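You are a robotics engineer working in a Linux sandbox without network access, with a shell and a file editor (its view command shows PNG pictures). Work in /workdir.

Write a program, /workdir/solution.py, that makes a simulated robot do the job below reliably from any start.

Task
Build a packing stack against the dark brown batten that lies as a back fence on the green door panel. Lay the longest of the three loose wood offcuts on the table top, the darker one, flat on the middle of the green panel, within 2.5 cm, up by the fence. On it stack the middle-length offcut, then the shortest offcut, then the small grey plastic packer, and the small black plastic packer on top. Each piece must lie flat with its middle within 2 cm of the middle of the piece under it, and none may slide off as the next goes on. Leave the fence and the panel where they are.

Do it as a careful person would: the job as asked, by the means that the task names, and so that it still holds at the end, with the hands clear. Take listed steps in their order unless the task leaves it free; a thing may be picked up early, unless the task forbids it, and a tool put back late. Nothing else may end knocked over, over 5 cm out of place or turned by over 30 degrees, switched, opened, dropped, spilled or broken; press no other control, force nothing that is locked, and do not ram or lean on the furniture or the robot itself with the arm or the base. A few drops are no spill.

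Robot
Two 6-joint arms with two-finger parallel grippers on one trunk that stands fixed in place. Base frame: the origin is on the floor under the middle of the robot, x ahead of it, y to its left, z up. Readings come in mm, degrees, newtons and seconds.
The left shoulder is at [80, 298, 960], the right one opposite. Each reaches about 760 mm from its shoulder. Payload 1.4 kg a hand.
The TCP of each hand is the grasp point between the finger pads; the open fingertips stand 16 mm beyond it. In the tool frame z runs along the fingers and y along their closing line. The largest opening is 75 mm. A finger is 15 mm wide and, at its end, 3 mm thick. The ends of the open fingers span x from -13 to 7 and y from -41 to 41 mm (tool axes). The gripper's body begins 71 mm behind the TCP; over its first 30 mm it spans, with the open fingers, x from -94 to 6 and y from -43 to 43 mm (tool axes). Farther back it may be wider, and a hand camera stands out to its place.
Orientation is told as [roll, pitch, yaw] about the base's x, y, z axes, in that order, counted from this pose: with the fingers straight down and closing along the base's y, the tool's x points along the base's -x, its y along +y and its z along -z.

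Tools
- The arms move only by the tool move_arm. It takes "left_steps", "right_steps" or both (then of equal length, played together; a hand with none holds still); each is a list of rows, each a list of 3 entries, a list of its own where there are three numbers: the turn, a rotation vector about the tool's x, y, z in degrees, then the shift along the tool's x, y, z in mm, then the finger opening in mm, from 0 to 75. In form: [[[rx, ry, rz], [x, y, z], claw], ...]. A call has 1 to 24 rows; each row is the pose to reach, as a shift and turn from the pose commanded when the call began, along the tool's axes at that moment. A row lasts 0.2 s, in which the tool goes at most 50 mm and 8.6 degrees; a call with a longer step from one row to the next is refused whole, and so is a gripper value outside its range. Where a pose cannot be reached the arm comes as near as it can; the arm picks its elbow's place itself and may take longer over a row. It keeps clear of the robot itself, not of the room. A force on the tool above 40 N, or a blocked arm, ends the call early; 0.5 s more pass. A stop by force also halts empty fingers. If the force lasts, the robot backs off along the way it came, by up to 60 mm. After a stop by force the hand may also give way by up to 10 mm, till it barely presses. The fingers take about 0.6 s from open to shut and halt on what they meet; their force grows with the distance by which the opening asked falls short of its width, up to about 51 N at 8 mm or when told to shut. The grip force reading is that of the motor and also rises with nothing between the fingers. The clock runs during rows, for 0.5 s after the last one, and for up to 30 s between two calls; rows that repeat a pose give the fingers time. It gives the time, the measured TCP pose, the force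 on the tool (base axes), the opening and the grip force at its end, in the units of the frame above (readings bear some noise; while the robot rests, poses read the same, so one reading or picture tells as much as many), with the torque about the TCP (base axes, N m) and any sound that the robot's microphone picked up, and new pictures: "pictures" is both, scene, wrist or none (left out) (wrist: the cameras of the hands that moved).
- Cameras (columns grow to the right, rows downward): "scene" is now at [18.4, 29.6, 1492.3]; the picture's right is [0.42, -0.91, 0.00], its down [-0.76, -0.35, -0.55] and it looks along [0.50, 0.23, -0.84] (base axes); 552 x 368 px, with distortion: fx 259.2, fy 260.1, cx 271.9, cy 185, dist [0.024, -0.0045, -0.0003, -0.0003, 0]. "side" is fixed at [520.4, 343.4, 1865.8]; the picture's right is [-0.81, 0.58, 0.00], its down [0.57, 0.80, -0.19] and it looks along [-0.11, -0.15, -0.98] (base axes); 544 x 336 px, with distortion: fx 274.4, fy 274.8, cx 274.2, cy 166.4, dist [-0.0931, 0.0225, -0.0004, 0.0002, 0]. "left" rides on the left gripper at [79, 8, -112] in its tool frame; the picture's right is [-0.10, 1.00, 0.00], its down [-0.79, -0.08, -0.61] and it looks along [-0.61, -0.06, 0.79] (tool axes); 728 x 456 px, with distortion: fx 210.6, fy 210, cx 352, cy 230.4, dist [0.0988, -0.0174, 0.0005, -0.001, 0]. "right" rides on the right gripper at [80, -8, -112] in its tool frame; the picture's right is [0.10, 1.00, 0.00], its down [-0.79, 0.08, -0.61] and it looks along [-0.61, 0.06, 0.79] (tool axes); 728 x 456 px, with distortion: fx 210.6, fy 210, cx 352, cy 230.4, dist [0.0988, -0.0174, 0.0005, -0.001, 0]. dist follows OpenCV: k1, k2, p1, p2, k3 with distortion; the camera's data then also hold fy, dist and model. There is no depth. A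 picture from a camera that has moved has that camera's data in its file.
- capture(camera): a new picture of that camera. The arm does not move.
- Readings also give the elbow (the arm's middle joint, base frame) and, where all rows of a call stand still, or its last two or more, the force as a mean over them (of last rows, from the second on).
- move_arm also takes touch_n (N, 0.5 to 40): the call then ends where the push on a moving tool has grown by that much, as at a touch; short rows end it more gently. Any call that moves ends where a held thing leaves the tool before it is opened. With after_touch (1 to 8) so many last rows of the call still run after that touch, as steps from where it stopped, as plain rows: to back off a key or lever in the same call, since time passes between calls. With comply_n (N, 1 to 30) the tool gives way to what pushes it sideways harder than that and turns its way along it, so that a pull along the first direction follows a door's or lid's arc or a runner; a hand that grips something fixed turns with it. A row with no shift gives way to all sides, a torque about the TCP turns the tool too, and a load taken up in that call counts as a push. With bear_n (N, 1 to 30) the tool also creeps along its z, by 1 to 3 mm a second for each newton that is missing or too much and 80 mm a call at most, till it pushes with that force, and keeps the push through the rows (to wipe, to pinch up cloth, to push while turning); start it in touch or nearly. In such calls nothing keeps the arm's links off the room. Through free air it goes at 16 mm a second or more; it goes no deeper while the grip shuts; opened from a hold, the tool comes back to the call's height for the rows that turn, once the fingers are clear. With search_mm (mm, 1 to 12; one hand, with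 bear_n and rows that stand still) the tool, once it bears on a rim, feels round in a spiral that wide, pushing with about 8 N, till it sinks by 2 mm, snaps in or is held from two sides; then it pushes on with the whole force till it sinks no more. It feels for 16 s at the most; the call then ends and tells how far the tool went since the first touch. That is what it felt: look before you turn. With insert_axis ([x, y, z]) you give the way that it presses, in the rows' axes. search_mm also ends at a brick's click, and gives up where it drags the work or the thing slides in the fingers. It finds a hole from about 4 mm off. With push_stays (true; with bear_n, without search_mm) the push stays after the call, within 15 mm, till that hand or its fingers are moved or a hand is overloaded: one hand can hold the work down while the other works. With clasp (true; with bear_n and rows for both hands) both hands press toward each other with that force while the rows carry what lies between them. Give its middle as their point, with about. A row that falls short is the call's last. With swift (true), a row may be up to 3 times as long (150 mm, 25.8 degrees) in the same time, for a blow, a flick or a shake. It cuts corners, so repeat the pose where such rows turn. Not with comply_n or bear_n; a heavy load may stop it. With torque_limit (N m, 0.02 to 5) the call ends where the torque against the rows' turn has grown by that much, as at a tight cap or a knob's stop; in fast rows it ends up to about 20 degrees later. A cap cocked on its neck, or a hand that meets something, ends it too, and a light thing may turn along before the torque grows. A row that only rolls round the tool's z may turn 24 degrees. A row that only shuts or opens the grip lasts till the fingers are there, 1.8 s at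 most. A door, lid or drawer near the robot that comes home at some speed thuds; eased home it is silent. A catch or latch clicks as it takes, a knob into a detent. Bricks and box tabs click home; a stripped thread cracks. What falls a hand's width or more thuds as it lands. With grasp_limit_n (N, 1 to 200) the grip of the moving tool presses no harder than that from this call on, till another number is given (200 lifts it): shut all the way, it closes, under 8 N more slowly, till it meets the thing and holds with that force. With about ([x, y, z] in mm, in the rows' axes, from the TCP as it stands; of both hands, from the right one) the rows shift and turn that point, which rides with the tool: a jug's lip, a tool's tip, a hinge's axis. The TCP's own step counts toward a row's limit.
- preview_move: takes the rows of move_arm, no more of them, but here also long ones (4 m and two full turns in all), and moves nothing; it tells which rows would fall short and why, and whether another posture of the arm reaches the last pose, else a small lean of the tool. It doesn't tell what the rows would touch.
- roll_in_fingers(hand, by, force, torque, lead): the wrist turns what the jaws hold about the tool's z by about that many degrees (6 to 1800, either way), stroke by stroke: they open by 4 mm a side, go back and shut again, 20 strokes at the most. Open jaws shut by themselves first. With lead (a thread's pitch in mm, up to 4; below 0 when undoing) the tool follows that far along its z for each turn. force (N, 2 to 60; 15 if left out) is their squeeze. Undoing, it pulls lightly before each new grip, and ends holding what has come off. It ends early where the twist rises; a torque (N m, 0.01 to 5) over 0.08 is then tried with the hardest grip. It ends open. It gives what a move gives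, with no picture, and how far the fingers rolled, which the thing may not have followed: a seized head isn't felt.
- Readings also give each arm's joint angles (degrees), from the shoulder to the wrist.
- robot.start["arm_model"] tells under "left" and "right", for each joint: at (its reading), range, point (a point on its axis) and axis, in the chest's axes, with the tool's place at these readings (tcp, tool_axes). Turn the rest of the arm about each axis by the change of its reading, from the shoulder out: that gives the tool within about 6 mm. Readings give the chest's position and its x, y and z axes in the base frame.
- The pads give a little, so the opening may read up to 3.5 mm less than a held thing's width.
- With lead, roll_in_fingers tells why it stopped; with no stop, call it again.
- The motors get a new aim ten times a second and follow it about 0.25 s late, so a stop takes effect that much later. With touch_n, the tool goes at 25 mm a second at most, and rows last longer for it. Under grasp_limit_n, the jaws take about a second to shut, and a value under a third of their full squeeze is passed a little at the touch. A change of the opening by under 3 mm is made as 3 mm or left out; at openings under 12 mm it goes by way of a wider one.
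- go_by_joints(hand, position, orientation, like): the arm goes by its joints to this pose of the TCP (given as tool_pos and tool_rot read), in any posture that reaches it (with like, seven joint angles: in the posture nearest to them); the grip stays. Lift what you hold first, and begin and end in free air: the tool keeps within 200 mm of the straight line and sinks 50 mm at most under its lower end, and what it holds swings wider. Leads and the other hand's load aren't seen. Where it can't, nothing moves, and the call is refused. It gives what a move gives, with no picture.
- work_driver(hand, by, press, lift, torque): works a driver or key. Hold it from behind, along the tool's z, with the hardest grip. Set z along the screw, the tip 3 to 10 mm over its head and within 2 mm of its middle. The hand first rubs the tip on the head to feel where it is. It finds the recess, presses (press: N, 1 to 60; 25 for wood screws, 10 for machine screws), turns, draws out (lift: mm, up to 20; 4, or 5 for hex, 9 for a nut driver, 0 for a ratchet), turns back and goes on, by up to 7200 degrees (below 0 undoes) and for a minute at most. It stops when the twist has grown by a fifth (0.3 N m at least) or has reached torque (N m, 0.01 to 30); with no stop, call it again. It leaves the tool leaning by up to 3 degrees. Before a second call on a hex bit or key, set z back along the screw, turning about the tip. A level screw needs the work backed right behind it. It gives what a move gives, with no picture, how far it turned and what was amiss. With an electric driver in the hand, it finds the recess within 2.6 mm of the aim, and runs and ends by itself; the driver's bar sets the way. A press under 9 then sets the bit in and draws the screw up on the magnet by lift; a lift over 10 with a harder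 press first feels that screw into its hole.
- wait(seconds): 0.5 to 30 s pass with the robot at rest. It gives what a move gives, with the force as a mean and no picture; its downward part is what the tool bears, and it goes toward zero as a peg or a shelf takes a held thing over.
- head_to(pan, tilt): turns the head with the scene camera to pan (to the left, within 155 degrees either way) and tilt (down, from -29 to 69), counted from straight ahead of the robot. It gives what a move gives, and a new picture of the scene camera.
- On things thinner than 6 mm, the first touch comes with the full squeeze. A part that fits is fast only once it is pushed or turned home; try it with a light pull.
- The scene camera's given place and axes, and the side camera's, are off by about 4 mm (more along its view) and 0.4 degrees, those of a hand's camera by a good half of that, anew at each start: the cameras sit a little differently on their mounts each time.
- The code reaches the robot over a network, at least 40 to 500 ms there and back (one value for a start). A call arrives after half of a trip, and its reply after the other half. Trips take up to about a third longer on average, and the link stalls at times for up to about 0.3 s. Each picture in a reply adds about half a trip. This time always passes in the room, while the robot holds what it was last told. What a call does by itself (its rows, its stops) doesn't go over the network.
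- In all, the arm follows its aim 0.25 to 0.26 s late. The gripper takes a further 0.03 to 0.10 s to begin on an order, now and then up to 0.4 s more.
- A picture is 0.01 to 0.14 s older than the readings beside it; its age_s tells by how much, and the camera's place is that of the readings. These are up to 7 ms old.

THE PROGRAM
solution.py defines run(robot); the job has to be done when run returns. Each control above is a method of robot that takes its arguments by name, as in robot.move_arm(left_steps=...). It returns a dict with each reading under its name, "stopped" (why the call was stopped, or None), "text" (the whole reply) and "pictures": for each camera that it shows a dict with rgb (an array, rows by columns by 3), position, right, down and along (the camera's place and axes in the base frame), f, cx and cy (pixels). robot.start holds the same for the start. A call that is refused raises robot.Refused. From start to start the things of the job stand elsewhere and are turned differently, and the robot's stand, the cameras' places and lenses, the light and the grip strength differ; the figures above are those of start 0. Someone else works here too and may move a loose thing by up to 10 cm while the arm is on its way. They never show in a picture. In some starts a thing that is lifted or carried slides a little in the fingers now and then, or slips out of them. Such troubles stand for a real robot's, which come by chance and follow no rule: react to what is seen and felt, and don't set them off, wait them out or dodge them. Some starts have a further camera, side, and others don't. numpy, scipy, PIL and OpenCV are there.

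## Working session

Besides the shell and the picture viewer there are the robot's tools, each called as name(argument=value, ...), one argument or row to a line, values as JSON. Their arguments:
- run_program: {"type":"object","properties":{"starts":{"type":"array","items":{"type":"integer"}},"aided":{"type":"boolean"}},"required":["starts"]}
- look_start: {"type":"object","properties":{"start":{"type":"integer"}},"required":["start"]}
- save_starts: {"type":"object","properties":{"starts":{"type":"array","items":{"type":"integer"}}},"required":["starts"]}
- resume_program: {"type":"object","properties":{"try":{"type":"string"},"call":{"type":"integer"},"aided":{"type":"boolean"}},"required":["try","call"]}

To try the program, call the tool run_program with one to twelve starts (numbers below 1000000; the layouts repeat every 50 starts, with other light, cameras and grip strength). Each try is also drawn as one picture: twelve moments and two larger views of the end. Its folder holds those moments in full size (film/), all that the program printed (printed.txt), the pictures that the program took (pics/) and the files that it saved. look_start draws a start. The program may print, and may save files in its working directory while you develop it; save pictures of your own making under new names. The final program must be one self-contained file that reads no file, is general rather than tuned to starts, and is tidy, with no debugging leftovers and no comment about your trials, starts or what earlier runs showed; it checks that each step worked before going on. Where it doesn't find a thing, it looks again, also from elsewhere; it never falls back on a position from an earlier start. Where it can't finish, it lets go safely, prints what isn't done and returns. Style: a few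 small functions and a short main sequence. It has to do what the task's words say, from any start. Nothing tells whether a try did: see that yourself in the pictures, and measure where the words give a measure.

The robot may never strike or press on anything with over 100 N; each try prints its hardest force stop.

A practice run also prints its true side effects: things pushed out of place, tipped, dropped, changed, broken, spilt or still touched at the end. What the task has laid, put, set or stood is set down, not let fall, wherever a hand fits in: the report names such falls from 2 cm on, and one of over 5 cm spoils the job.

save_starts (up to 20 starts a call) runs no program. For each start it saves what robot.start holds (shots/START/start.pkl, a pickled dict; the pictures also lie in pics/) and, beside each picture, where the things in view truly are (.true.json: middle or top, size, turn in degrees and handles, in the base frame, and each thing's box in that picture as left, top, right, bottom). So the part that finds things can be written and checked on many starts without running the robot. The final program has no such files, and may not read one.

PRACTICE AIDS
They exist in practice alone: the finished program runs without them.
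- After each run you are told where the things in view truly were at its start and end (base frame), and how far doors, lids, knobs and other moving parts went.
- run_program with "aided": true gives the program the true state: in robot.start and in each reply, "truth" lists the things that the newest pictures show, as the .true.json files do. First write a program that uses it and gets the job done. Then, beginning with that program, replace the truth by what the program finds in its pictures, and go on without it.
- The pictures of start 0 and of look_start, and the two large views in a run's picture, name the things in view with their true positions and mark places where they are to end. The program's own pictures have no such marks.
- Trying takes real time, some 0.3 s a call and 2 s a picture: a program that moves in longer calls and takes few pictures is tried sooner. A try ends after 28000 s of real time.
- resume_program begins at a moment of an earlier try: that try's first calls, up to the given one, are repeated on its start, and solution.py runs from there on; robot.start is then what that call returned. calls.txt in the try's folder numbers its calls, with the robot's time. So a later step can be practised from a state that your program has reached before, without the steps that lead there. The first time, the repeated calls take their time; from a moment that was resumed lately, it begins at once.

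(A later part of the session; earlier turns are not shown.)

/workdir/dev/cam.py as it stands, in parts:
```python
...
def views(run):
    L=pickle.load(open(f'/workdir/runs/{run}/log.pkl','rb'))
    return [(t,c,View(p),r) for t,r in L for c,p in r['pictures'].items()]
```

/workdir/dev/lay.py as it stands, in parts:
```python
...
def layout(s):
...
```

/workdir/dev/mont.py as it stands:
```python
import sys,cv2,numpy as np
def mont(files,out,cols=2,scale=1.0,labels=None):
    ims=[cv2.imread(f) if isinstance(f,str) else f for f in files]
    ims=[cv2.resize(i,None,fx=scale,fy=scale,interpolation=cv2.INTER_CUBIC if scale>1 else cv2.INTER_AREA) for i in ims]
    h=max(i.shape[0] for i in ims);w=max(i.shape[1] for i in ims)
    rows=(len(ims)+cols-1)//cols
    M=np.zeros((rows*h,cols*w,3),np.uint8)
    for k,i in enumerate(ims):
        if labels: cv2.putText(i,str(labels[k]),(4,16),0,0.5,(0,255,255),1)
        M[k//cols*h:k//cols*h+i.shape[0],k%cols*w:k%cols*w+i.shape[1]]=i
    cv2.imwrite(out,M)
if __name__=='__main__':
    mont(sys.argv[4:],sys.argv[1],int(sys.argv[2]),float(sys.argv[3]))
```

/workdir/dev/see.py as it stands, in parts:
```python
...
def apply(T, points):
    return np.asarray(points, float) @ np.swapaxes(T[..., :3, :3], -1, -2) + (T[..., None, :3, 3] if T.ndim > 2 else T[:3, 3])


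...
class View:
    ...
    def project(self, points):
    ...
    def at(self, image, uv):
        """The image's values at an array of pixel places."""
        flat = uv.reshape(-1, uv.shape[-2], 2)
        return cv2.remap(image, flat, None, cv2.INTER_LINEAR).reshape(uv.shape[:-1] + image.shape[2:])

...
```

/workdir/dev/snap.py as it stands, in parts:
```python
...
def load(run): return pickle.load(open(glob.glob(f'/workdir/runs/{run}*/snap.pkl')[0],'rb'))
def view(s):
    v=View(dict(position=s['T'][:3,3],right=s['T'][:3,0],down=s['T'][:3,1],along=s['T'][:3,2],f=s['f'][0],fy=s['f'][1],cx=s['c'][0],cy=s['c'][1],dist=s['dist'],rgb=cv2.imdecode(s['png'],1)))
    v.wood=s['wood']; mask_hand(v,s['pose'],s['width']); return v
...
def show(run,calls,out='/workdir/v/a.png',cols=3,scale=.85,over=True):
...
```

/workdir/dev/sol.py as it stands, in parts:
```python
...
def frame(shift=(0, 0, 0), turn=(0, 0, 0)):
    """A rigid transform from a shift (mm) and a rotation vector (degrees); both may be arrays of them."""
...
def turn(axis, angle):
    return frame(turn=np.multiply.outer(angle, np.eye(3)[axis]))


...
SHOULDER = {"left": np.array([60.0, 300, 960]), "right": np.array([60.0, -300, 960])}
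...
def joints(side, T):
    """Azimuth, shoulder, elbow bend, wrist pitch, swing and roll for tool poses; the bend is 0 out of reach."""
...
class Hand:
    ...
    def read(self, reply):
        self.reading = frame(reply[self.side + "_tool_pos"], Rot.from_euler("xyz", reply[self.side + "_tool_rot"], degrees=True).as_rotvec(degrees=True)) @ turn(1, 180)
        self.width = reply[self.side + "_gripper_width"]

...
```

View /workdir/start0/pics/000_scene.png

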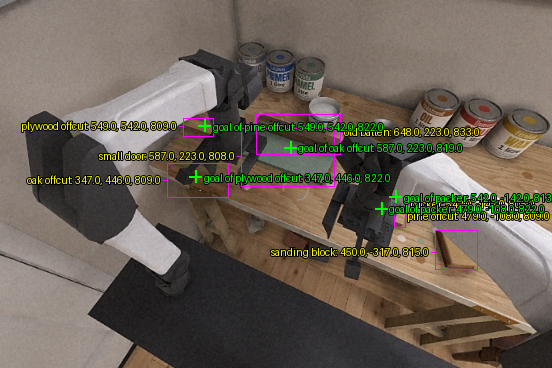

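```bash
cd /workdir; cut -c1-170 runs/009_start8/notes.txt | sed -n 150,300p; cd dev; export OMP_NUM_THREADS=1 OPENBLAS_NUM_THREADS=1; python3 snap.py 009_start8 | cut -c1-200 | head -50
```

```text
[106 242] settle [0.2 1.2 5.5] 0.14 lead [ -4.2  -5.6 -27.5]
[107 243] release at [1.3 0.3 4.4] 0.09
[110 247] look right 0.70 [394.9 -68.5 910.5] [0. 0. 0.] [ 6.4 -4.7 -1.3] 0.83
[110 247] spot short offcut [-2.9 -0.2  0. ] 83.65 [1.89]
[110 247] MISFIT short offcut 1.65 0.00 [396.5 -63.5 863.5]
[110 247] moves grey packer [(inf, 'left', False), (0.1, 'right', False)]
[110 247] aim 0.10 [ 520.  -465.9  818. ] 64.00
[112 253] look right 0.57 [ 518.6 -464.7  876.1] [ 3.5 -2.8  1.7] [10.4 -6.7 -0. ] 1.05
[112 253] spot grey packer [ 0.4 -0.2  0. ] 90.41 [1.61, 1.46, 0.44]
[112 253] aim 0.08 [ 520.4 -466.1  818. ] 64.00
[112 253] settle [ 1.7 -1.3 27.7] 0.78 lead [ 1.4 -1.2 -3. ]
[113 256] settle [ 3.5 -2.1  2. ] 0.56 lead [-2.   0.8 -5. ]
[114 257] settle [-2.8  0.8 -6.8] 0.89 lead [ 0.7 -0.   1.8]
[115 258] settle [-1.3  1.  -2.5] 0.76 lead [ 2.1 -1.1  4.4]
[116 259] settle [ 1.1  0.1 -1.5] 0.15 lead [ 0.9 -1.2  5.9]
[117 259] look right 0.71 [ 519.7 -466.1  848. ] [-0.3 -0.6 -0.7] [10.2 -7.2 -0.9] 1.05
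[117 259] spot grey packer [-0.   0.1  0. ] 90.09 [1.7, 1.55, 1.47]
[117 259] aim 0.05 [ 520.4 -466.   818. ] 64.00
[117 259] settle [-1.  -0.8 11.3] 0.39 lead [ 2.7 -1.   6.4]
[118 262] settle [ 4.  -1.4  5.4] 0.92 lead [-1.3  0.4  1. ]
[119 263] settle [-3.2  1.1 -2.9] 0.45 lead [ 1.9 -0.6  3.9]
[120 264] settle [1.3 0.2 2.4] 0.38 lead [ 0.5 -0.8  1.5]
[121 265] settle [ 0.9 -0.5  2.4] 0.42 lead [-0.4 -0.2 -0.9]
[122 266] settle [ 0.3 -0.  20.2] 0.17 lead [-0.7 -0.2 -3. ]
[123 268] settle [-0.7  0.5  1.8] 0.17 lead [-0.1 -0.7 -4.8]
[124 268] look right 0.71 [ 517.8 -465.4  820.1] [0. 0. 0.] [10.2 -7.2 -0.8] 1.05
[124 268] spot grey packer [-0.3 -0.4  0. ] 89.93 [1.5, 1.35, 0.51]
[124 268] settle [-2.5  0.5  2.2] 0.20 lead [ 1.8 -0.7 -5.2]
[125 270] settle [ 0.   0.9 -2.3] 0.54 lead [ 1.8 -1.6 -2.9]
[126 271] settle [ 3.4 -1.5 -1.9] 0.39 lead [-1.6 -0.1 -1. ]
[127 273] settle [ 2.4 -1.3 -2.1] 0.37 lead [-4.   1.3  1.2]
[128 274] grasp at [-1.2 -0.1 -2. ] 0.19
[129 275] width 35.00
[131 277] look right 0.76 [ 513.1 -464.4  837.6] [ 0. -0.  0.] [10.2 -7.2 -1.1] 1.05
[131 277] load [-0.1  1.5  0.3] [-0.9 -0.4  0.1] [1.22, 1.22] at [ 513.4 -463.6  827. ]
[131 277] destination [396.5 -63.5 878. ] 83.65 True
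[131 277] aim 0.00 [396.1 -64.1 888.6] 52.00
[134 287] look right 0.75 [395.9 -66.4 919.2] [-3.2  3.7 -0.5] [ 6.1 -4.6 -1.4] 0.91
[134 287] load [-0.1  0.3  0. ] [ 0.4 -0.3  0.4] [1.21, 1.22] at [392.7 -62.5 908.1]
[134 287] aim 0.00 [396.3 -64.  888.6] 52.00
[134 287] settle [-3.7  1.2 16.2] 1.79 lead [0.3 2.3 4.4]
[135 290] settle [-0.1  1.2 -0.8] 0.08 lead [0.3 1.  5.2]
[136 290] look right 0.76 [394.7 -62.6 901.5] [-1.4  1.3  0.6] [ 4.7 -3.3 -0.9] 0.71
[136 290] load [-0.2 -0.   1.6] [ 0.8  2.6 -0.2] [1.27, 1.27] at [393.4 -61.1 893.1]
[136 290] aim 0.00 [396.1 -64.1 886.9] 52.00
[136 290] settle [-2.9  2.9 10.1] 2.90 lead [1.8 0.8 5.5]
[137 292] settle [0.7 0.4 2.3] 0.68 lead [1.  0.2 3.3]
[138 293] settle [0.4 0.3 1.5] 0.43 lead [ 0.6 -0.   1.8]
[139 294] settle [-0.8 -0.6  1. ] 0.40 lead [1.4 0.6 0.8]
[139 294] settle [-0.8 -0.6  7. ] 0.40 lead [1.4 0.6 0.8]
[140 295] settle [2.8 2.1 5.6] 1.04 lead [-1.4 -1.4 -4.8]
[141 297] release at [2.5 2.  4.1] 0.87
[144 301] look right 0.62 [397.5 -61.9 958.2] [ 1.9  0.1 -0. ] [ 6.6 -3.1 -0.9] 0.75
[144 301] spot grey packer [-3.2  0.3  0. ] 84.23 [1.27]
[144 301] MISFIT grey packer 2.44 0.00 [395.9 -61.1 878. ]
[144 301] moves black packer [(inf, 'left', False), (inf, 'right', False), (inf, 'left', True), (7.0, 'right', True)]
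[144 301] aim 0.02 [ 719.6 -404.   825. ] 0.00
[147 312] look right 0.59 [ 722.1 -404.4  877.2] [15.  -6.5  5.9] [11.1 -3.4  0.5] 0.91
[147 312] spot black packer [ 0.1 -1.3  0. ] 90.63 [1.86, 1.71, 0.73]
[147 312] aim 0.00 [ 719.8 -405.3  825. ] 0.00
[147 312] settle [17.3 -5.8 35.9] 1.70 lead [-2.5  0.3 -7.3]
[148 315] settle [ -3.2   2.  -16.6] 1.65 lead [ 0.5 -1.6  9.4]
[149 316] settle [-1.7 -0.9 -1.1] 0.60 lead [ 1.9 -0.6 10.6]
[150 317] settle [ 0.4 -1.   2.8] 0.53 lead [1.5 0.4 7.8]
[151 318] settle [ 0.5 -0.7  3.2] 0.40 lead [1.  1.  4.7]
[153 319] look right 0.58 [ 719.3 -407.   850.4] [-0.2 -1.9  0.2] [10.8 -5.6  0.5] 0.68
[153 319] spot black packer [0.6 0.3 0. ] 90.73 [1.86, 1.71, 0.77]
[153 319] aim 0.00 [ 720.4 -405.   825. ] 0.00
[153 319] settle [-1.3 -3.8 17.6] 0.46 lead [1.5 2.8 1.3]
[154 322] settle [ 2.8 -0.8 12.2] 1.09 lead [ -1.3   3.6 -10.9]
[155 323] settle [-0.5  0.4 -3. ] 0.42 lead [-0.9  3.2 -7.8]
[156 324] settle [-0.6  0.8 -3.3] 0.47 lead [-0.2  2.5 -4.5]
[157 326] settle [-0.   0.5 -2.7] 0.14 lead [-0.2  1.9 -1.7]
[159 328] pressed [ 3.9 -1.  -3.2] way [-180.7    1.     0. ]
[162 335] look right 0.65 [ 548.6 -402.7  873.4] [-2.9  0.5  1.2] [ 7.9 -5.   1.7] 0.88
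[162 335] spot black packer [114.5  -9.1   0. ] 169.35 [0.23, 0.24, 0.09]
[162 335] TROUBLE the black packer is not where it was
[170 354] look left 0.61 [ 301.4  263.9 1074.7] [ 0.3 -9.9 -1.3] [ 2.2 -3.8 -0.9] 1.67
[170 354] look left 0.72 [ 470.4  254.  1049.1] [ 0.1 -0.6  0.5] [ 2.2 -4.4 -0.4] 1.52
[176 372] look right 0.63 [ 304.1 -262.4 1073.8] [ -0.2 -11.1   5.1] [ 4.9 -3.6  2.1] 0.81
[176 372] look right 0.73 [ 468.7 -273.8 1057. ] [1.7 0.9 1. ] [ 6.5 -2.8  3.1] 0.58
[179 385] find_all black packer [ 726.4 -405.9  805. ] 90.50 2.09
[179 385] find_all block [ 407.9 -562.5  815. ] 20.77 1.20
[179 385] panel [402.2 -58.9 808. ] 80.02 bench [ 289.4 -630.7] [939.4 619.3]
[179 385] moves black packer [(inf, 'left', False), (inf, 'right', False), (inf, 'left', True), (7.2, 'right', True)]
[179 385] aim 0.00 [ 716.2 -405.3  825. ] 0.00
[182 404] look right 0.66 [ 715.4 -401.3  874.1] [  8.4 -11.7  -1.5] [11.2 -4.9  0.8] 0.41
[182 404] spot black packer [ 0.2 -2.1  0. ] 90.10 [1.76, 1.6, 1.04]
[182 404] aim 0.00 [ 716.4 -407.3  825. ] 0.00
[182 404] settle [ 7.4 -5.9 25.6] 0.87 lead [ 0.8 -4.  -4.1]
[183 407] settle [ 2.3 -4.5  1.6] 0.36 lead [-1.6  0.5 -5.7]
[184 408] settle [ 1.7 -0.6  0.8] 0.50 lead [-3.4  1.1 -6.5]
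[185 409] settle [-0.6 -0.2 -3.1] 0.48 lead [-2.9  1.3 -3.4]
[186 410] settle [-2.5  0.  -7.1] 0.72 lead [-0.4  1.3  3.7]
[188 411] look right 0.73 [ 712.9 -406.   838.8] [-0.9 -1.7 -1.1] [10.3 -6.6 -0.6] 0.39
[188 411] spot black packer [-0.5  0.4  0. ] 90.12 [1.46, 0.9, 0.8]
[188 411] aim 0.00 [ 715.9 -406.9  825. ] 0.00
[188 411] settle [-3.9 -0.7  4.8] 0.52 lead [ 3.   0.  11.7]
[189 414] settle [ 1.9 -0.6 11.2] 0.68 lead [1.  0.6 0.5]
[190 415] settle [ 2.9 -0.3  8.2] 0.78 lead [-1.9  0.9 -7.8]
[191 416] settle [1.1 0.1 1.3] 0.37 lead [-3.1  0.8 -9.1]
[192 417] settle [0.6 0.2 0.3] 0.19 lead [-3.8  0.6 -9.4]
[193 419] pressed [ 4.9 -0.4 -3.6] way [-173.5   48.3    0. ]
[196 425] look right 0.71 [ 547.8 -359.4  871.3] [-2.  -0.2  2.1] [ 8.3 -6.8  1.9] 0.57
[196 425] spot black packer [122.1 -26.4   0. ] -3.01 [0.23, 0.44, 0.43]
[196 425] TROUBLE the black packer is not where it was
[204 444] look left 0.65 [ 302.5  263.2 1074.4] [ 0.1  0.5 -0.1] [ 2.3 -4.  -0.5] 1.68
[204 444] look left 0.75 [ 469.   264.3 1051.2] [ 0.2 -0.3  0.4] [ 2.5 -4.3 -0.1] 1.52
[210 462] look right 0.66 [ 300.5 -261.8 1072.6] [8.1 6.  8.6] [ 5.  -2.   1.9] 0.75
[210 462] look right 0.74 [ 476.6 -257.4 1058.3] [ 1.8 -1.   0.2] [ 6.8 -3.   2.1] 0.62
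[213 475] find_all black packer [ 725.3 -405.2  805. ] 89.76 2.15
[213 475] find_all block [ 407.6 -562.2  815. ] 20.37 1.21
[213 475] panel [402.1 -58.9 808. ] 79.96 bench [ 289.4 -630.7] [939.4 619.3]
[213 475] moves black packer [(inf, 'left', False), (inf, 'right', False), (inf, 'left', True), (8.0, 'right', True)]
[213 475] aim 0.00 [ 715.3 -402.6  825. ] 0.00
[216 494] look right 0.64 [ 714.9 -401.4  877.8] [13.9  3.7  3.2] [11.  -3.   0.8] 1.45
[216 494] spot black packer [ 0.4 -0.9  0. ] 89.70 [1.89, 1.73, 0.83]
[216 494] aim 0.00 [ 715.7 -403.5  825. ] 0.00
[216 494] settle [13.   5.6 34.1] 1.98 lead [ 0.4 -1.3 -7.8]
[217 497] settle [ -1.1  -0.1 -16.1] 1.29 lead [ 1.4 -1.3  8.3]
[218 499] settle [-0.5 -0.2 -7.1] 0.58 lead [ 1.8 -1.  15.4]
[219 500] settle [ 1.2 -1.5  2.7] 0.47 lead [ 0.4  0.6 12.7]
[220 501] settle [ 0.8 -0.3  2. ] 0.36 lead [-0.4  0.8 10.6]
[222 502] look right 0.67 [ 714.7 -404.9  848.2] [-0.9 -1.4 -1.4] [10.  -4.7 -0.4] 0.79
[222 502] spot black packer [-0.1 -0.6  0. ] 89.90 [1.58, 1.43, 0.81]
[222 502] aim 0.00 [ 715.6 -404.1  825. ] 0.00
[222 502] settle [-1.8 -2.1 13.8] 1.01 lead [0.7 2.2 9.4]
[223 505] settle [ 0.4  0.2 14.6] 0.87 lead [ 0.3  1.9 -5.1]
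[224 506] settle [-0.1  0.9 -0.2] 0.28 lead [ 0.3  1.1 -4.9]
[225 508] pressed [ 4.8  0.1 -4.2] way [-174.2   48.1    0. ]
[228 514] look right 0.68 [ 549.8 -357.1  870.7] [-2.4  0.2  2.6] [ 7.6 -4.5  2.2] 0.67
[228 514] spot black packer [118.6 -56.1   0. ] 178.04 [0.26, 0.43, 0.42]
[228 514] TROUBLE the black packer is not where it was
[237 534] look left 0.66 [ 300.6  264.1 1072.1] [-0.2  0.6 -0.3] [ 2.3 -3.7 -0.4] 1.69
[237 534] look left 0.76 [ 468.1  263.5 1052.1] [ 0.2 -0.5  0.3] [ 2.6 -4.2 -0.1] 1.51
[243 553] look right 0.67 [ 302.  -263.7 1074.1] [  0.7 -11.1   4.9] [ 5.1 -3.6  2.2] 0.75
[243 553] look right 0.76 [ 472.  -272.7 1056.1] [1.2 0.5 0.8] [ 6.3 -3.1  2.9] 0.63
[246 566] find_all black packer [ 723.9 -405.1  805. ] 89.79 2.12
[246 566] find_all block [ 407.5 -562.2  815. ] 22.37 1.15
[246 566] panel [402.2 -59.  808. ] 80.01 bench [ 289.4 -630.7] [939.4 619.3]
[246 566] moves black packer [(inf, 'left', False), (inf, 'right', False), (inf, 'left', True), (7.9, 'right', True)]
[246 566] aim 0.00 [ 711.8 -402.2  822.4] 0.00
[249 584] look right 0.72 [ 710.4 -403.2  871. ] [12.8  2.8  3. ] [ 9.7 -3.7  0.7] 1.05
[249 584] spot black packer [-0.  -0.9  0. ] 89.61 [2.07, 1.93, 0.63]
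[249 584] aim 0.00 [ 711.7 -403.1  822.4] 0.00
[249 584] settle [11.4  2.4 29.6] 1.61 lead [ 1.4  1.  -3.5]
[250 587] settle [2.9 2.1 4.5] 1.09 lead [-1.6 -1.2 -8.1]
[251 588] settle [ 1.4 -0.6  0.6] 0.59 lead [-3.1 -0.6 -8.7]
[252 589] settle [-0.5 -0.3 -2.2] 0.35 lead [-2.7 -0.4 -6.5]
[253 590] settle [-1.9  0.6 -4.1] 0.67 lead [-0.9 -1.  -2.5]
[255 591] look right 0.67 [ 709.2 -404.   840.6] [0. 0. 0.] [ 9.6 -4.   0.6] 1.05
9  oak[344,304,809,-90,0] sma[396,-55,808,80,0] ply[438,211,809,-90,0] pin[296,-298,809,-90,0] pac[511,-457,805,-90,0] pac[719,-402,805,-90,0] old[336,-44,833,80,0]
15  san[400,-553,815,-160,0]
35  oak[340,304,837,-90,1]
38  oak[406,-66,861,80,4]
43  oak[390,-60,835,80,2]
51  oak[390,-60,825,81,0]
65  ply[434,212,833,-90,1]
68  ply[401,-64,879,82,1]
72  ply[388,-61,857,81,1]
79  ply[391,-59,844,82,0]
95  pin[292,-299,837,-90,1]
97  pin[391,-58,895,-97,0]
100  pin[391,-58,871,-97,5]
110  ply[391,-58,844,82,0] pin[392,-57,863,-97,0] old[335,-44,833,80,0]
131  pac[504,-456,827,-90,1]
134  pac[388,-58,907,-96,2]
136  pac[389,-56,890,-96,1]
144  pin[392,-58,863,-97,0] pac[393,-58,878,-96,0]
147  san[916,-750,1000,-90,90]
162  pac[716,-401,805,-90,0]
196  pac[715,-401,805,-91,0]
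228  pac[713,-400,805,-91,0]
262  pac[602,-374,805,-95,0]
279  pac[560,-373,805,-96,0]
301  pac[559,-373,836,-96,1]
304  pac[384,-55,915,-96,2]
307  pac[388,-56,900,-96,1]
317  ply[378,-62,852,82,24] pin[424,-70,839,-102,61] pac[502,-62,819,-56,6] pac[524,-67,805,-100,0]
```

```bash
cd /workdir/dev; export OMP_NUM_THREADS=1 OPENBLAS_NUM_THREADS=1; cat lay.py; cat t_plan.py; cat > t_hook.py <<'E'
from sol import *
from lay import layout
for tilt in (0,10,25,35,43,50,56):
    best=0
    for r in range(400,800,2):
        T=frame([60+r,-300,803])@turn(1,180-tilt)@turn(2,90)@frame([1,0,-15])
        q=joints('right',T)
        if q[2]>14: best=r
        if q[2]>30: b30=r
    print(tilt,best,b30)
out=[]
for s in range(35):
    L=layout(s)
    for n,v in L.items():
        pass
print(L)
E
python3 t_hook.py
```

```text
import json,glob,pickle,numpy as np
def layout(s):
    out={}
    for f in sorted(glob.glob(f'/workdir/shots/{s}/pics/*.true.json')):
        th=json.load(open(f))['things']
        pk=[t for t in th if t['name']=='packer']
        if len(pk)==2: out['grey'],out['black']=pk
        for t in th:
            if t['name']!='packer' and 'size' in t: out[t['name']]=t
    return out
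def start(s): return pickle.load(open(f'/workdir/shots/{s}/start.pkl','rb'))
import sys,time,sol
from sol import *
from lay import layout
from multiprocessing import Pool
cv2.setNumThreads(1)
NAMES=dict(zip(ORDER+['block'],['oak offcut','plywood offcut','pine offcut','grey','black','sanding block']))
def test(s):
    L=layout(s); sc=Scene.__new__(Scene); P=lambda t,z: frame([*t['centre'][:2],z],[0,0,t['yaw']])
    sc.panel=P(L['small door'],808); sc.pieces={n:P(L[k],800+KINDS[n].size[2]/2) for n,k in NAMES.items() if k in L}; sc.stacked=[]
    front=min(apply(T,outline(sz,2,0))[...,0].min() for T,sz in sc.boxes())-8
    b=sc.bench=Bench.__new__(Bench); b.lo=np.array([front,-620. if s!=19 else -710]); b.hi=b.lo+BENCH
    sc.others=np.zeros((325,625),np.uint8); sc.others[180:290,255:315]=1; sc.others[195:300,365:425]=1
    out='%2d'%s; t0=time.time()
    for n in ORDER:
        out+=' |'
        for k in range(5):
            pl=Plan(sc,n); m=pl.first_move()
            if not np.isfinite(m.cost): out+=' FAIL'; break
            if m.end is not None: out+=' %sdrag%d(%.0f)'%(m.hand[0],np.linalg.norm((m.end-sc.pieces[n])[:2,3]),m.cost); sc.pieces[n]=m.end; continue
            end,on=pl.destination(m.hand,m.grip); sc.pieces[n]=end
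            out+=' %s%s%d(%.0f)'%(m.hand[0].upper(),'' if on else 'via',np.degrees(np.arcsin(-m.grip[2,0])),m.cost)
            if on: break
        sc.pieces[n]=sc.goals(n)[0][0]; sc.stacked.append(n)
    return out+' %.0fs'%(time.time()-t0)
if __name__=='__main__':
    with Pool(2) as Q:
        for o in Q.imap(test,[int(a) for a in sys.argv[1:]] or range(35)): print(o,flush=True)
0 520 506
10 566 552
25 632 618
35 674 660
43 704 690
50 726 712
56 742 728
{'grey': {'name': 'packer', 'centre': [399.0, -267.0, 805.0], 'size': [74.0, 36.0, 10.0], 'yaw': -90.0, 'tilt': 0, 'foot_top_z': [800.0, 810.0], 'box': [193, 210, 215, 228]}, 'black': {'name': 'packer', 'centre': [577.0, -317.0, 805.0], 'size': [74.0, 36.0, 10.0], 'yaw': -90.0, 'tilt': 0, 'foot_top_z': [800.0, 810.0], 'box': [204, 259, 227, 278]}, 'oak offcut': {'name': 'oak offcut', 'centre': [396.0, 415.0, 809.0], 'size': [200.0, 42.0, 19.0], 'yaw': -90.0, 'tilt': 0, 'foot_top_z': [800.0, 819.0], 'box': [340, 110, 392, 147]}, 'small door': {'name': 'small door', 'centre': [400.0, 45.0, 808.0], 'size': [296.0, 176.0, 16.0], 'yaw': -22.0, 'tilt': 0, 'foot_top_z': [800.0, 816.0], 'box': [251, 137, 309, 221]}, 'plywood offcut': {'name': 'plywood offcut', 'centre': [563.0, 295.0, 809.0], 'size': [170.0, 42.0, 19.0], 'yaw': -90.0, 'tilt': 0, 'foot_top_z': [800.0, 819.0], 'box': [338, 166, 384, 199]}, 'pine offcut': {'name': 'pine offcut', 'centre': [307.0, -177.0, 809.0], 'size': [140.0, 42.0, 19.0], 'yaw': -90.0, 'tilt': 0, 'foot_top_z': [800.0, 819.0], 'box': [195, 175, 233, 198]}, 'old batten': {'name': 'old batten', 'centre': [423.0, 101.0, 833.0], 'size': [300.0, 42.0, 35.0], 'yaw': -22.0, 'tilt': 0, 'foot_top_z': [816.0, 851.0], 'box': [290, 169, 308, 217]}, 'paint pot': {'name': 'paint pot', 'centre': [680.0, 170.0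, 833.0], 'size': [116.0, 113.0, 65.0], 'yaw': -90.0, 'tilt': 0, 'foot_top_z': [800.0, 865.0], 'box': [333, 212, 366, 246]}, 'sanding block': {'name': 'sanding block', 'centre': [350.0, -449.0, 815.0], 'size': [102.0, 68.0, 30.0], 'yaw': -160.0, 'tilt': 0, 'foot_top_z': [800.0, 830.0], 'box': [137, 214, 171, 247]}, 'pot of worktop oil': {'name': 'pot of worktop oil', 'centre': [650.0, -50.0, 833.0], 'size': [116.0, 113.0, 65.0], 'yaw': -90.0, 'tilt': 0, 'foot_top_z': [800.0, 865.0], 'box': [274, 236, 308, 269]}}
```

```bash
cd /workdir/dev; export OMP_NUM_THREADS=1 OPENBLAS_NUM_THREADS=1; cat > t_far.py <<'E'
from sol import *
from lay import layout
out=[]
for s in range(35):
    L=layout(s)
    for n in ['oak offcut','plywood offcut','pine offcut','grey','black']:
        if n not in L: continue
        c=np.array(L[n]['centre'][:2]); d=[(np.linalg.norm(c-SHOULDER[k][:2]),k) for k in SHOULDER]; r,k=min(d)
        az=np.degrees(np.arctan2(*(c-SHOULDER[k][:2])[::-1]))
        if r>540: out.append((int(r),s,n[:3],int((L[n]['yaw']-az+90)%180-90)))
print(sorted(out)[::-1])
E
python3 t_far.py
```

```text
[(721, 20, 'bla', 86), (718, 19, 'bla', -89), (704, 22, 'bla', -89), (666, 18, 'bla', -87), (666, 8, 'bla', -81), (663, 6, 'bla', 89), (651, 29, 'bla', 88), (646, 19, 'gre', -84), (642, 4, 'bla', 87), (640, 19, 'ply', 86), (629, 0, 'bla', 70), (627, 20, 'gre', 86), (607, 29, 'ply', 88), (603, 16, 'bla', 88), (603, 11, 'bla', 78), (603, 2, 'bla', -88), (596, 24, 'bla', 77), (592, 33, 'bla', 67), (587, 5, 'bla', 86), (583, 26, 'ply', -86), (578, 7, 'bla', -72), (577, 22, 'ply', -78), (575, 26, 'gre', 86), (570, 32, 'bla', 83), (570, 16, 'ply', 82), (566, 21, 'bla', 82), (566, 6, 'gre', 80), (563, 17, 'bla', 79), (549, 25, 'ply', 73), (548, 14, 'bla', 83), (545, 0, 'ply', 63),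 (540, 29, 'gre', 72), (540, 13, 'bla', 85)]
```

```bash
cd /workdir/dev; sed -n 155,163p ../runs/009_start8/calls.txt | cut -c1-120; cat > exp5.py <<'E'
def run(robot):
    np.set_printoptions(precision=1, suppress=True, linewidth=200)
    def rd(r): return frame(r["right_tool_pos"], Rot.from_euler("xyz", r["right_tool_rot"], degrees=True).as_rotvec(degrees=True)) @ turn(1, 180)
    R = rd(robot.start)[:3,:3]; p0 = rd(robot.start)[:3,3]; tot=np.zeros(3)
    def go(d, n=1, pic=True):
        d=np.array(d,float); tot[:]+=d
        r = robot.move_arm(right_steps=[[[0,0,0], (R.T@d*(k+1)/n).tolist(), 0.0] for k in range(n)], **({'pictures':'wrist'} if pic else {}))
        T=rd(r); tip=apply(T,[0,0,15])
        pk=[t['centre']+[t['yaw']] for t in r.get('truth') or [] if t['name']=='packer' and t['centre'][1]<-200]
        print(tot, T[:3,3]-p0, np.array(r['right_force']), np.array(r['right_joint angles'])[[1,3,4]], pk)
    go([0,0,-12],2,False); go([0,0,-12],2)
    for k in range(10): go([-8,0,0])
E
cat see.py move.py exp5.py > ../solution.py
```

```text
155 323.4 s move_arm
156 324.4 s move_arm
157 325.6 s move_arm
158 326.6 s move_arm
159 328.1 s move_arm
160 332.7 s move_arm
161 334.6 s move_arm
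162 335.1 s capture
163 337.7 s move_arm
```

resume_program(
  try="009_start8",
  call=157,
  aided=true,
)

```text
start 8: the program ran to its end; ended at 341 s after 12 calls; force stops 0; side effects: none; picture: runs/010_start8/film.png
truly, at the start (base frame, mm): oak offcut middle [344.0, 304.0, 809.0], turned -90.0 degrees; small door middle [396.0, -55.0, 808.0], turned 80.0 degrees; plywood offcut middle [438.0, 211.0, 809.0], turned -90.0 degrees; pine offcut middle [296.0, -298.0, 809.0], turned -90.0 degrees; packer middle [511.0, -457.0, 805.0], turned -90.0 degrees; packer middle [719.0, -402.0, 805.0], turned -90.0 degrees; second old screw head middle [354.0, 54.0, 851.0], turned to -0.0 degrees (shut 0.0, open 360.0); first old screw head middle [318.0, -143.0, 851.0], turned to -0.0 degrees (shut 0.0, open 360.0); old batten middle [336.0, -44.0, 833.0], turned 80.0 degrees; sanding block middle [400.0, -553.0, 815.0], turned -160.0 degrees
truly, at the end (base frame, mm): oak offcut middle [390.0, -60.0, 825.0], turned 81.0 degrees; small door middle [396.0, -55.0, 808.0], turned 80.0 degrees; plywood offcut middle [391.0, -58.0, 844.0], turned 82.0 degrees; pine offcut middle [392.0, -58.0, 863.0], turned -97.0 degrees; packer middle [393.0, -58.0, 878.0], turned -96.0 degrees; packer middle [721.0, -402.0, 805.0], turned -90.0 degrees; tin of wax middle [860.0, -435.0, 862.0], turned -87.0 degrees; tin of sealer middle [860.0, -310.0, 862.0], turned -69.0 degrees; sanding block middle [400.0, -553.0, 815.0], turned -160.0 degrees; tin of oil middle [860.0, -185.0, 862.0], turned -110.0 degrees; pot of worktop oil middle [700.0, -50.0, 833.0], turned -90.0 degrees; first old screw head middle [317.0, -143.0, 851.0], turned to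 -0.0 degrees (shut 0.0, open 360.0)
truly, parts that move: second old screw head turns from 0 (shut) to 360 (open) degrees: -0 at the start, -0 to -0 on the way, -0 at the end; first old screw head turns from 0 (shut) to 360 (open) degrees: -0 at the start, -0 to -0 on the way, -0 at the end
[  0.   0. -12.] [ 2.1  0.7 -2.6] [-1.7  0.   1.5] [62.9 58.9 14.8] [[719.0, -402.0, 805.0, -90.0]]
[  0.   0. -24.] [ 4.9  0.  -8.7] [ 1.6 -0.2  3. ] [63.8 59.2 12.7] [[721.0, -403.0, 805.0, -90.0]]
[ -8.   0. -24.] [ 3.4 -1.2 -9.1] [ 9.8 -2.6 -1.2] [62.5 63.3  8.1] [[722.0, -403.0, 805.0, -90.0]]
[-16.   0. -24.] [-2.6 -1.3 -9. ] [11.  -1.7  0.4] [60.9 66.5  6.2] [[722.0, -403.0, 805.0, -90.0]]
[-24.   0. -24.] [-10.6   0.5  -9.1] [10.9 -2.  -0.4] [59.  70.4  4.3] [[721.0, -402.0, 805.0, -90.0]]
[-32.   0. -24.] [-18.7   0.4 -11.4] [ 9.1 -1.9 -1. ] [57.6 73.5  3. ] [[721.0, -402.0, 805.0, -90.0]]
[-40.   0. -24.] [-30.4   2.1 -18.6] [ 7.  -1.2 -1.2] [56.2 77.3  1.7] [[721.0, -402.0, 805.0, -90.0]]
[-48.   0. -24.] [-38.4   2.7 -18.7] [ 8.  -1.3 -1.4] [54.6 80.7 -0.2] [[721.0, -402.0, 805.0, -90.0]]
[-56.   0. -24.] [-45.6   2.3 -19.1] [ 6.8 -0.3 -1.8] [53.2 83.5 -1.7] [[721.0, -402.0, 805.0, -90.0]]
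[-64.   0. -24.] [-54.2   3.  -19.2] [ 6.9 -1.1 -0.1] [51.6 86.7 -3.3] [[721.0, -402.0, 805.0, -90.0]]
[-72.   0. -24.] [-62.3   2.8 -19.1] [ 7.9 -1.7 -2.2] [50.2 89.6 -4.7] [[721.0, -402.0, 805.0, -90.0]]
[-80.   0. -24.] [-71.3   3.1 -19.1] [ 6.4 -0.6 -1.4] [48.6 92.7 -6.2] [[721.0, -402.0, 805.0, -90.0]]
```

```bash
cd /workdir/dev; export OMP_NUM_THREADS=1 OPENBLAS_NUM_THREADS=1; sed -i 's/go(\[0,0,-12\],2,False); go(\[0,0,-12\],2)/go([0,0,-22],3,False); go([0,0,-24],3)/; s/for k in range(10): go(\[-8,0,0\])/for k in range(7): go([-12,0,0],2)/' exp5.py; cat see.py move.py exp5.py > ../solution.py
python3 - <<'E'
from snap import *
S=load('009_start8'); ims=[]
for c,n in ((112,'grey packer'),(117,'grey packer'),(147,'black packer'),(153,'black packer')):
    s=min(S,key=lambda s:abs(s['call']-c)); v=view(s); T=s['pieces'][n]
    x,y=np.meshgrid(np.arange(-50,50,.25),np.arange(-30,30,.25)); P=apply(T,np.stack([x,y,0*x+5],-1))
    im=v.at(v.rgb,v.project(P))[...,::-1].copy()
    for k in range(0,400,40): im[-8:,k]=255
    ims.append(im)
cv2.imwrite('/workdir/v/a.png',np.vstack([np.hstack(ims[:2]),np.hstack(ims[2:])]))
E
```

```text
(no output)
```

resume_program(
  try="009_start8",
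  call=157,
  aided=true,
)

```text
start 8: the program ran to its end; ended at 339 s after 9 calls; force stops 0; side effects: packer is still touched; picture: runs/011_start8/film.png
truly, at the start (base frame, mm): oak offcut middle [344.0, 304.0, 809.0], turned -90.0 degrees; small door middle [396.0, -55.0, 808.0], turned 80.0 degrees; plywood offcut middle [438.0, 211.0, 809.0], turned -90.0 degrees; pine offcut middle [296.0, -298.0, 809.0], turned -90.0 degrees; packer middle [511.0, -457.0, 805.0], turned -90.0 degrees; packer middle [719.0, -402.0, 805.0], turned -90.0 degrees; second old screw head middle [354.0, 54.0, 851.0], turned to -0.0 degrees (shut 0.0, open 360.0); first old screw head middle [318.0, -143.0, 851.0], turned to -0.0 degrees (shut 0.0, open 360.0); old batten middle [336.0, -44.0, 833.0], turned 80.0 degrees; sanding block middle [400.0, -553.0, 815.0], turned -160.0 degrees
truly, at the end (base frame, mm): oak offcut middle [390.0, -60.0, 825.0], turned 81.0 degrees; small door middle [396.0, -55.0, 808.0], turned 80.0 degrees; plywood offcut middle [391.0, -58.0, 844.0], turned 82.0 degrees; pine offcut middle [392.0, -58.0, 863.0], turned -97.0 degrees; packer middle [393.0, -58.0, 878.0], turned -96.0 degrees; packer middle [657.0, -397.0, 805.0], turned -90.0 degrees; tin of wax middle [860.0, -435.0, 862.0], turned -87.0 degrees; tin of sealer middle [860.0, -310.0, 862.0], turned -69.0 degrees; sanding block middle [400.0, -553.0, 815.0], turned -160.0 degrees; tin of oil middle [860.0, -185.0, 862.0], turned -110.0 degrees; pot of worktop oil middle [700.0, -50.0, 833.0], turned -90.0 degrees
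truly, parts that move: second old screw head turns from 0 (shut) to 360 (open) degrees: -0 at the start, -0 to -0 on the way, -0 at the end; first old screw head turns from 0 (shut) to 360 (open) degrees: -0 at the start, -0 to -0 on the way, -0 at the end
[  0.   0. -22.] [ 3.9  0.1 -8.6] [ 5.1 -1.6  2.1] [63.7 59.2 13.2] [[720.0, -402.0, 805.0, -90.0]]
[  0.   0. -46.] [ 14.9  -2.2 -10.9] [-11.7   2.9   6.8] [65.2 59.4  7.8] [[725.0, -403.0, 805.0, -90.0]]
[-12.   0. -46.] [ 12.4  -3.2 -11.1] [ 6.2 -2.2  1. ] [63.6 64.2  2.3] [[722.0, -403.0, 805.0, -90.0]]
[-24.   0. -46.] [  2.9  -2.7 -11.1] [ 7.1 -0.6  2.5] [61.3 69.1 -0.5] [[713.0, -400.0, 805.0, -90.0]]
[-36.   0. -46.] [ -9.4  -0.9 -11.2] [ 6.5 -0.9  1.4] [58.6 74.7 -3.4] [[701.0, -399.0, 805.0, -90.0]]
[-48.   0. -46.] [-21.   -0.5 -11.3] [ 9.9 -2.1  0.9] [56.2 79.6 -5.9] [[690.0, -398.0, 805.0, -90.0]]
[-60.   0. -46.] [-33.8   0.7 -11.5] [ 5.5 -0.4  2.7] [53.8 84.5 -8.2] [[678.0, -397.0, 805.0, -90.0]]
[-72.   0. -46.] [-44.9   0.2 -11.8] [ 5.9 -0.7  0.8] [ 51.9  88.6 -10.6] [[668.0, -397.0, 805.0, -90.0]]
[-84.   0. -46.] [-56.1   0.4 -12.2] [ 4.6 -0.4  1.5] [ 50.   92.6 -12.7] [[657.0, -397.0, 805.0, -90.0]]
```

View /workdir/v/a.png

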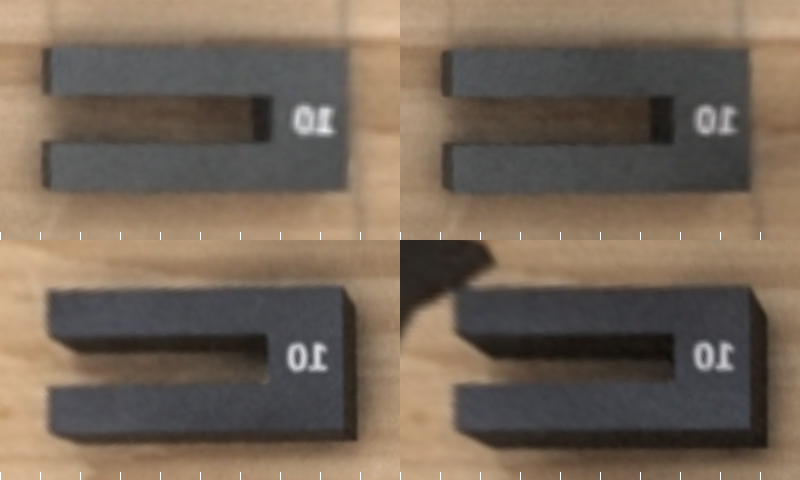

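```bash
cd /workdir/dev; export OMP_NUM_THREADS=1 OPENBLAS_NUM_THREADS=1; cat > t_fric.py <<'E'
from sol import *
import pickle,sys
import matplotlib; matplotlib.use('Agg'); import matplotlib.pyplot as plt
def series(run,side):
    start,log=pickle.load(open(f'/workdir/runs/{run}/log.pkl','rb'))
    rd=lambda r: frame(r[side+"_tool_pos"], Rot.from_euler("xyz", r[side+"_tool_rot"], degrees=True).as_rotvec(degrees=True)) @ turn(1, 180)
    cmd=R=rd(start); out=[]
    for i,(n,k,r) in enumerate(log):
        if n=='move_arm' and side+'_steps' in k:
            rows=k[side+'_steps']; new=cmd@frame(rows[-1][1],rows[-1][0]); prev=cmd@frame(rows[-2][1],rows[-2][0]) if len(rows)>1 else cmd
            R2=rd(r); out.append((i+1,joints(side,new),joints(side,R2),joints(side,R2)-joints(side,R),joints(side,new)-joints(side,prev),R2[:3,3],len(rows))); cmd,R=new,R2
    return out
if __name__=='__main__':
    fig,ax=plt.subplots(3,6,figsize=(18,9))
    for row,(run,side) in enumerate([('009_start8','right'),('009_start8','left'),('009_start3','left')]):
        S=series(run,side); S=[s for s in S if s[6]<8]
        for j in range(6):
            ax[row,j].scatter([np.clip(s[3][j],-3,3) for s in S],[(s[1]-s[2])[j] for s in S],c=[np.linalg.norm(s[5][:2]-SHOULDER[side][:2]) for s in S],s=10,vmin=200,vmax=700,cmap='jet'); ax[row,j].set_ylim(-3,3); ax[row,j].grid()
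    plt.tight_layout(); plt.savefig('/workdir/v/a.png',dpi=80)
E
python3 t_fric.py
```

```text
Traceback (most recent call last):
  File "/workdir/dev/t_fric.py", line 3, in <module>
    import matplotlib; matplotlib.use('Agg'); import matplotlib.pyplot as plt
    ^^^^^^^^^^^^^^^^^
ModuleNotFoundError: No module named 'matplotlib'
```

View /workdir/v/a.png

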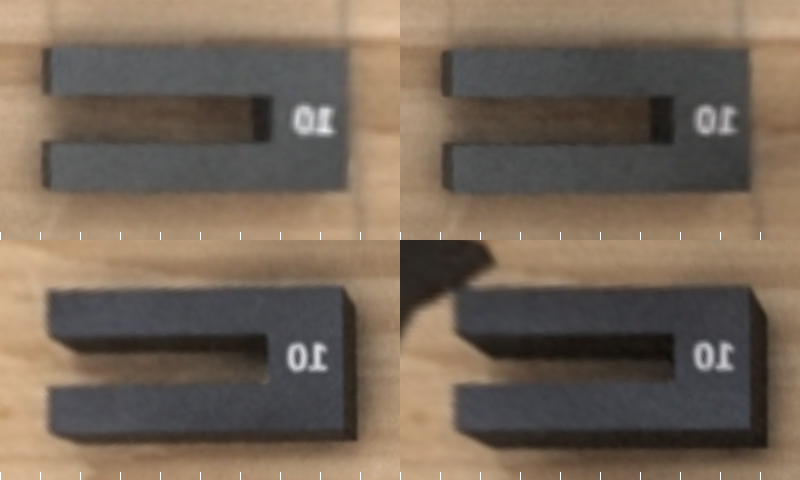

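```bash
cd /workdir/dev; export OMP_NUM_THREADS=1 OPENBLAS_NUM_THREADS=1; python3 - <<'E'
s=open('t_fric.py').read()
s=s.replace("import matplotlib; matplotlib.use('Agg'); import matplotlib.pyplot as plt\n","")
s=s[:s.index("if __name__")]+'''if __name__=='__main__':
    im=np.full((690,1380,3),255,np.uint8)
    for row,(run,side) in enumerate([('009_start8','right'),('009_start8','left'),('009_start3','left')]):
        S=series(run,side); S=[s for s in S if s[6]<8]
        for j in range(6):
            o=np.array([j*230+115,row*230+115])
            for k in range(-3,4):
                cv2.line(im,o+[k*35,-105],o+[k*35,105],(0,0,0) if k==0 else (220,)*3); cv2.line(im,o+[-105,k*35],o+[105,k*35],(0,0,0) if k==0 else (220,)*3)
            for s in S:
                c=cv2.applyColorMap(np.uint8([[np.clip((np.linalg.norm(s[5][:2]-SHOULDER[side][:2])-200)/2,0,255)]]),cv2.COLORMAP_JET)[0,0].tolist()
                cv2.circle(im,np.int32(o+[35*np.clip(s[3][j],-3,3),-35*np.clip((s[1]-s[2])[j],-3,3)]),2,c,-1)
    cv2.imwrite('/workdir/v/a.png',im)
'''
open('t_fric.py','w').write(s)
E
python3 t_fric.py
```

```text
(no output)
```

View /workdir/v/a.png

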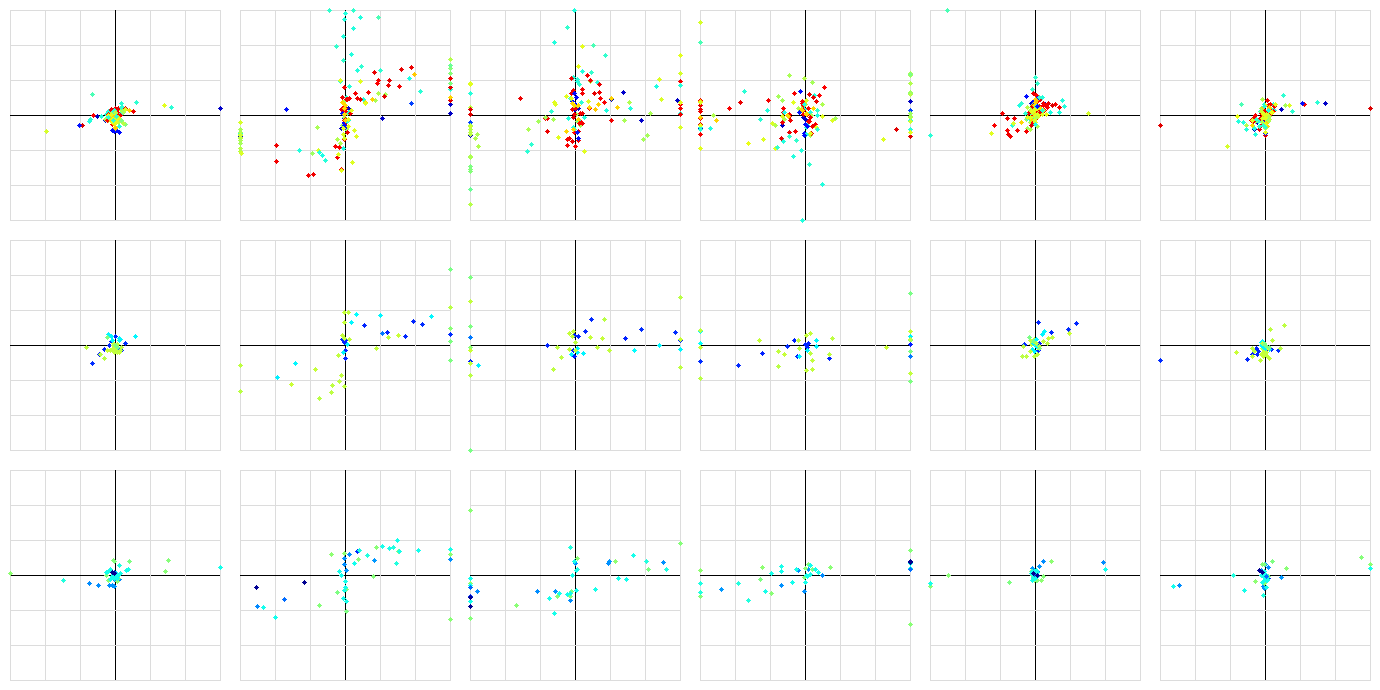

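```bash
cd /workdir/dev; export OMP_NUM_THREADS=1 OPENBLAS_NUM_THREADS=1; grep -E "spot|TROUBLE" ../runs/009_start3/notes.txt | cut -c1-110 | head -30; python3 snap.py 009_start3 | cut -c1-200 | head -12
```

```text
[20 80] spot long offcut [ 0.3 -1.8  0. ] 90.56 [1.3, 1.02, 0.94]
[24 84] spot long offcut [0.1 1.6 0. ] 89.86 [1.16, 0.88, 0.58]
[28 88] spot long offcut [-0.9  1.1  0. ] 90.37 [0.67, 0.92, 0.66]
[46 111] spot long offcut [-2.1  2.2  0. ] 2.23 [1.28]
[48 117] spot middle offcut [ 1.  -0.5  0. ] 90.67 [1.13, 0.85, 0.83]
[51 120] spot middle offcut [ 0.1 -7.9  0. ] 90.36 [1.14, 0.99, 0.69]
[59 127] spot middle offcut [  0.2 -11.7   0. ] 89.70 [0.79, 0.62, 0.52]
[59 127] TROUBLE the middle offcut has moved
[63 140] spot middle offcut [-0.6 19.6  0. ] 90.50 [0.87, 1.25, 0.93]
[66 143] spot middle offcut [0.5 0.8 0. ] 90.55 [1.53, 1.38, 0.73]
[74 151] spot middle offcut [-89.   17.5   0. ] 88.19 [0.89, 1.17, 0.6]
[74 151] TROUBLE the middle offcut has moved
[77 155] spot middle offcut [-100.9   87.1    0. ] 0.89 [0.7, 0.96, 0.81]
[77 155] TROUBLE the middle offcut has moved
[80 162] spot middle offcut [-74.1 -56.5   0. ] 93.83 [0.57, 0.59, 0.58]
[80 162] TROUBLE the middle offcut has moved
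9  oak[395,339,809,-90,0] sma[464,64,808,2,0] ply[463,320,809,-90,0] pin[428,-319,809,-90,0] pac[502,-188,805,-90,0] pac[556,-296,805,-90,0] old[462,125,833,2,0]
15  san[404,-460,815,-160,0]
31  oak[391,338,834,-90,1]
34  oak[466,61,865,-177,8]
39  oak[462,66,843,-179,5]
46  oak[468,68,825,-178,0]
```

```bash
cd /workdir/dev; export OMP_NUM_THREADS=1 OPENBLAS_NUM_THREADS=1; python3 -c "
from snap import *
show('009_start3',[48,51,59,74],cols=2,scale=1,over=False)"
```

```text
(no output)
```

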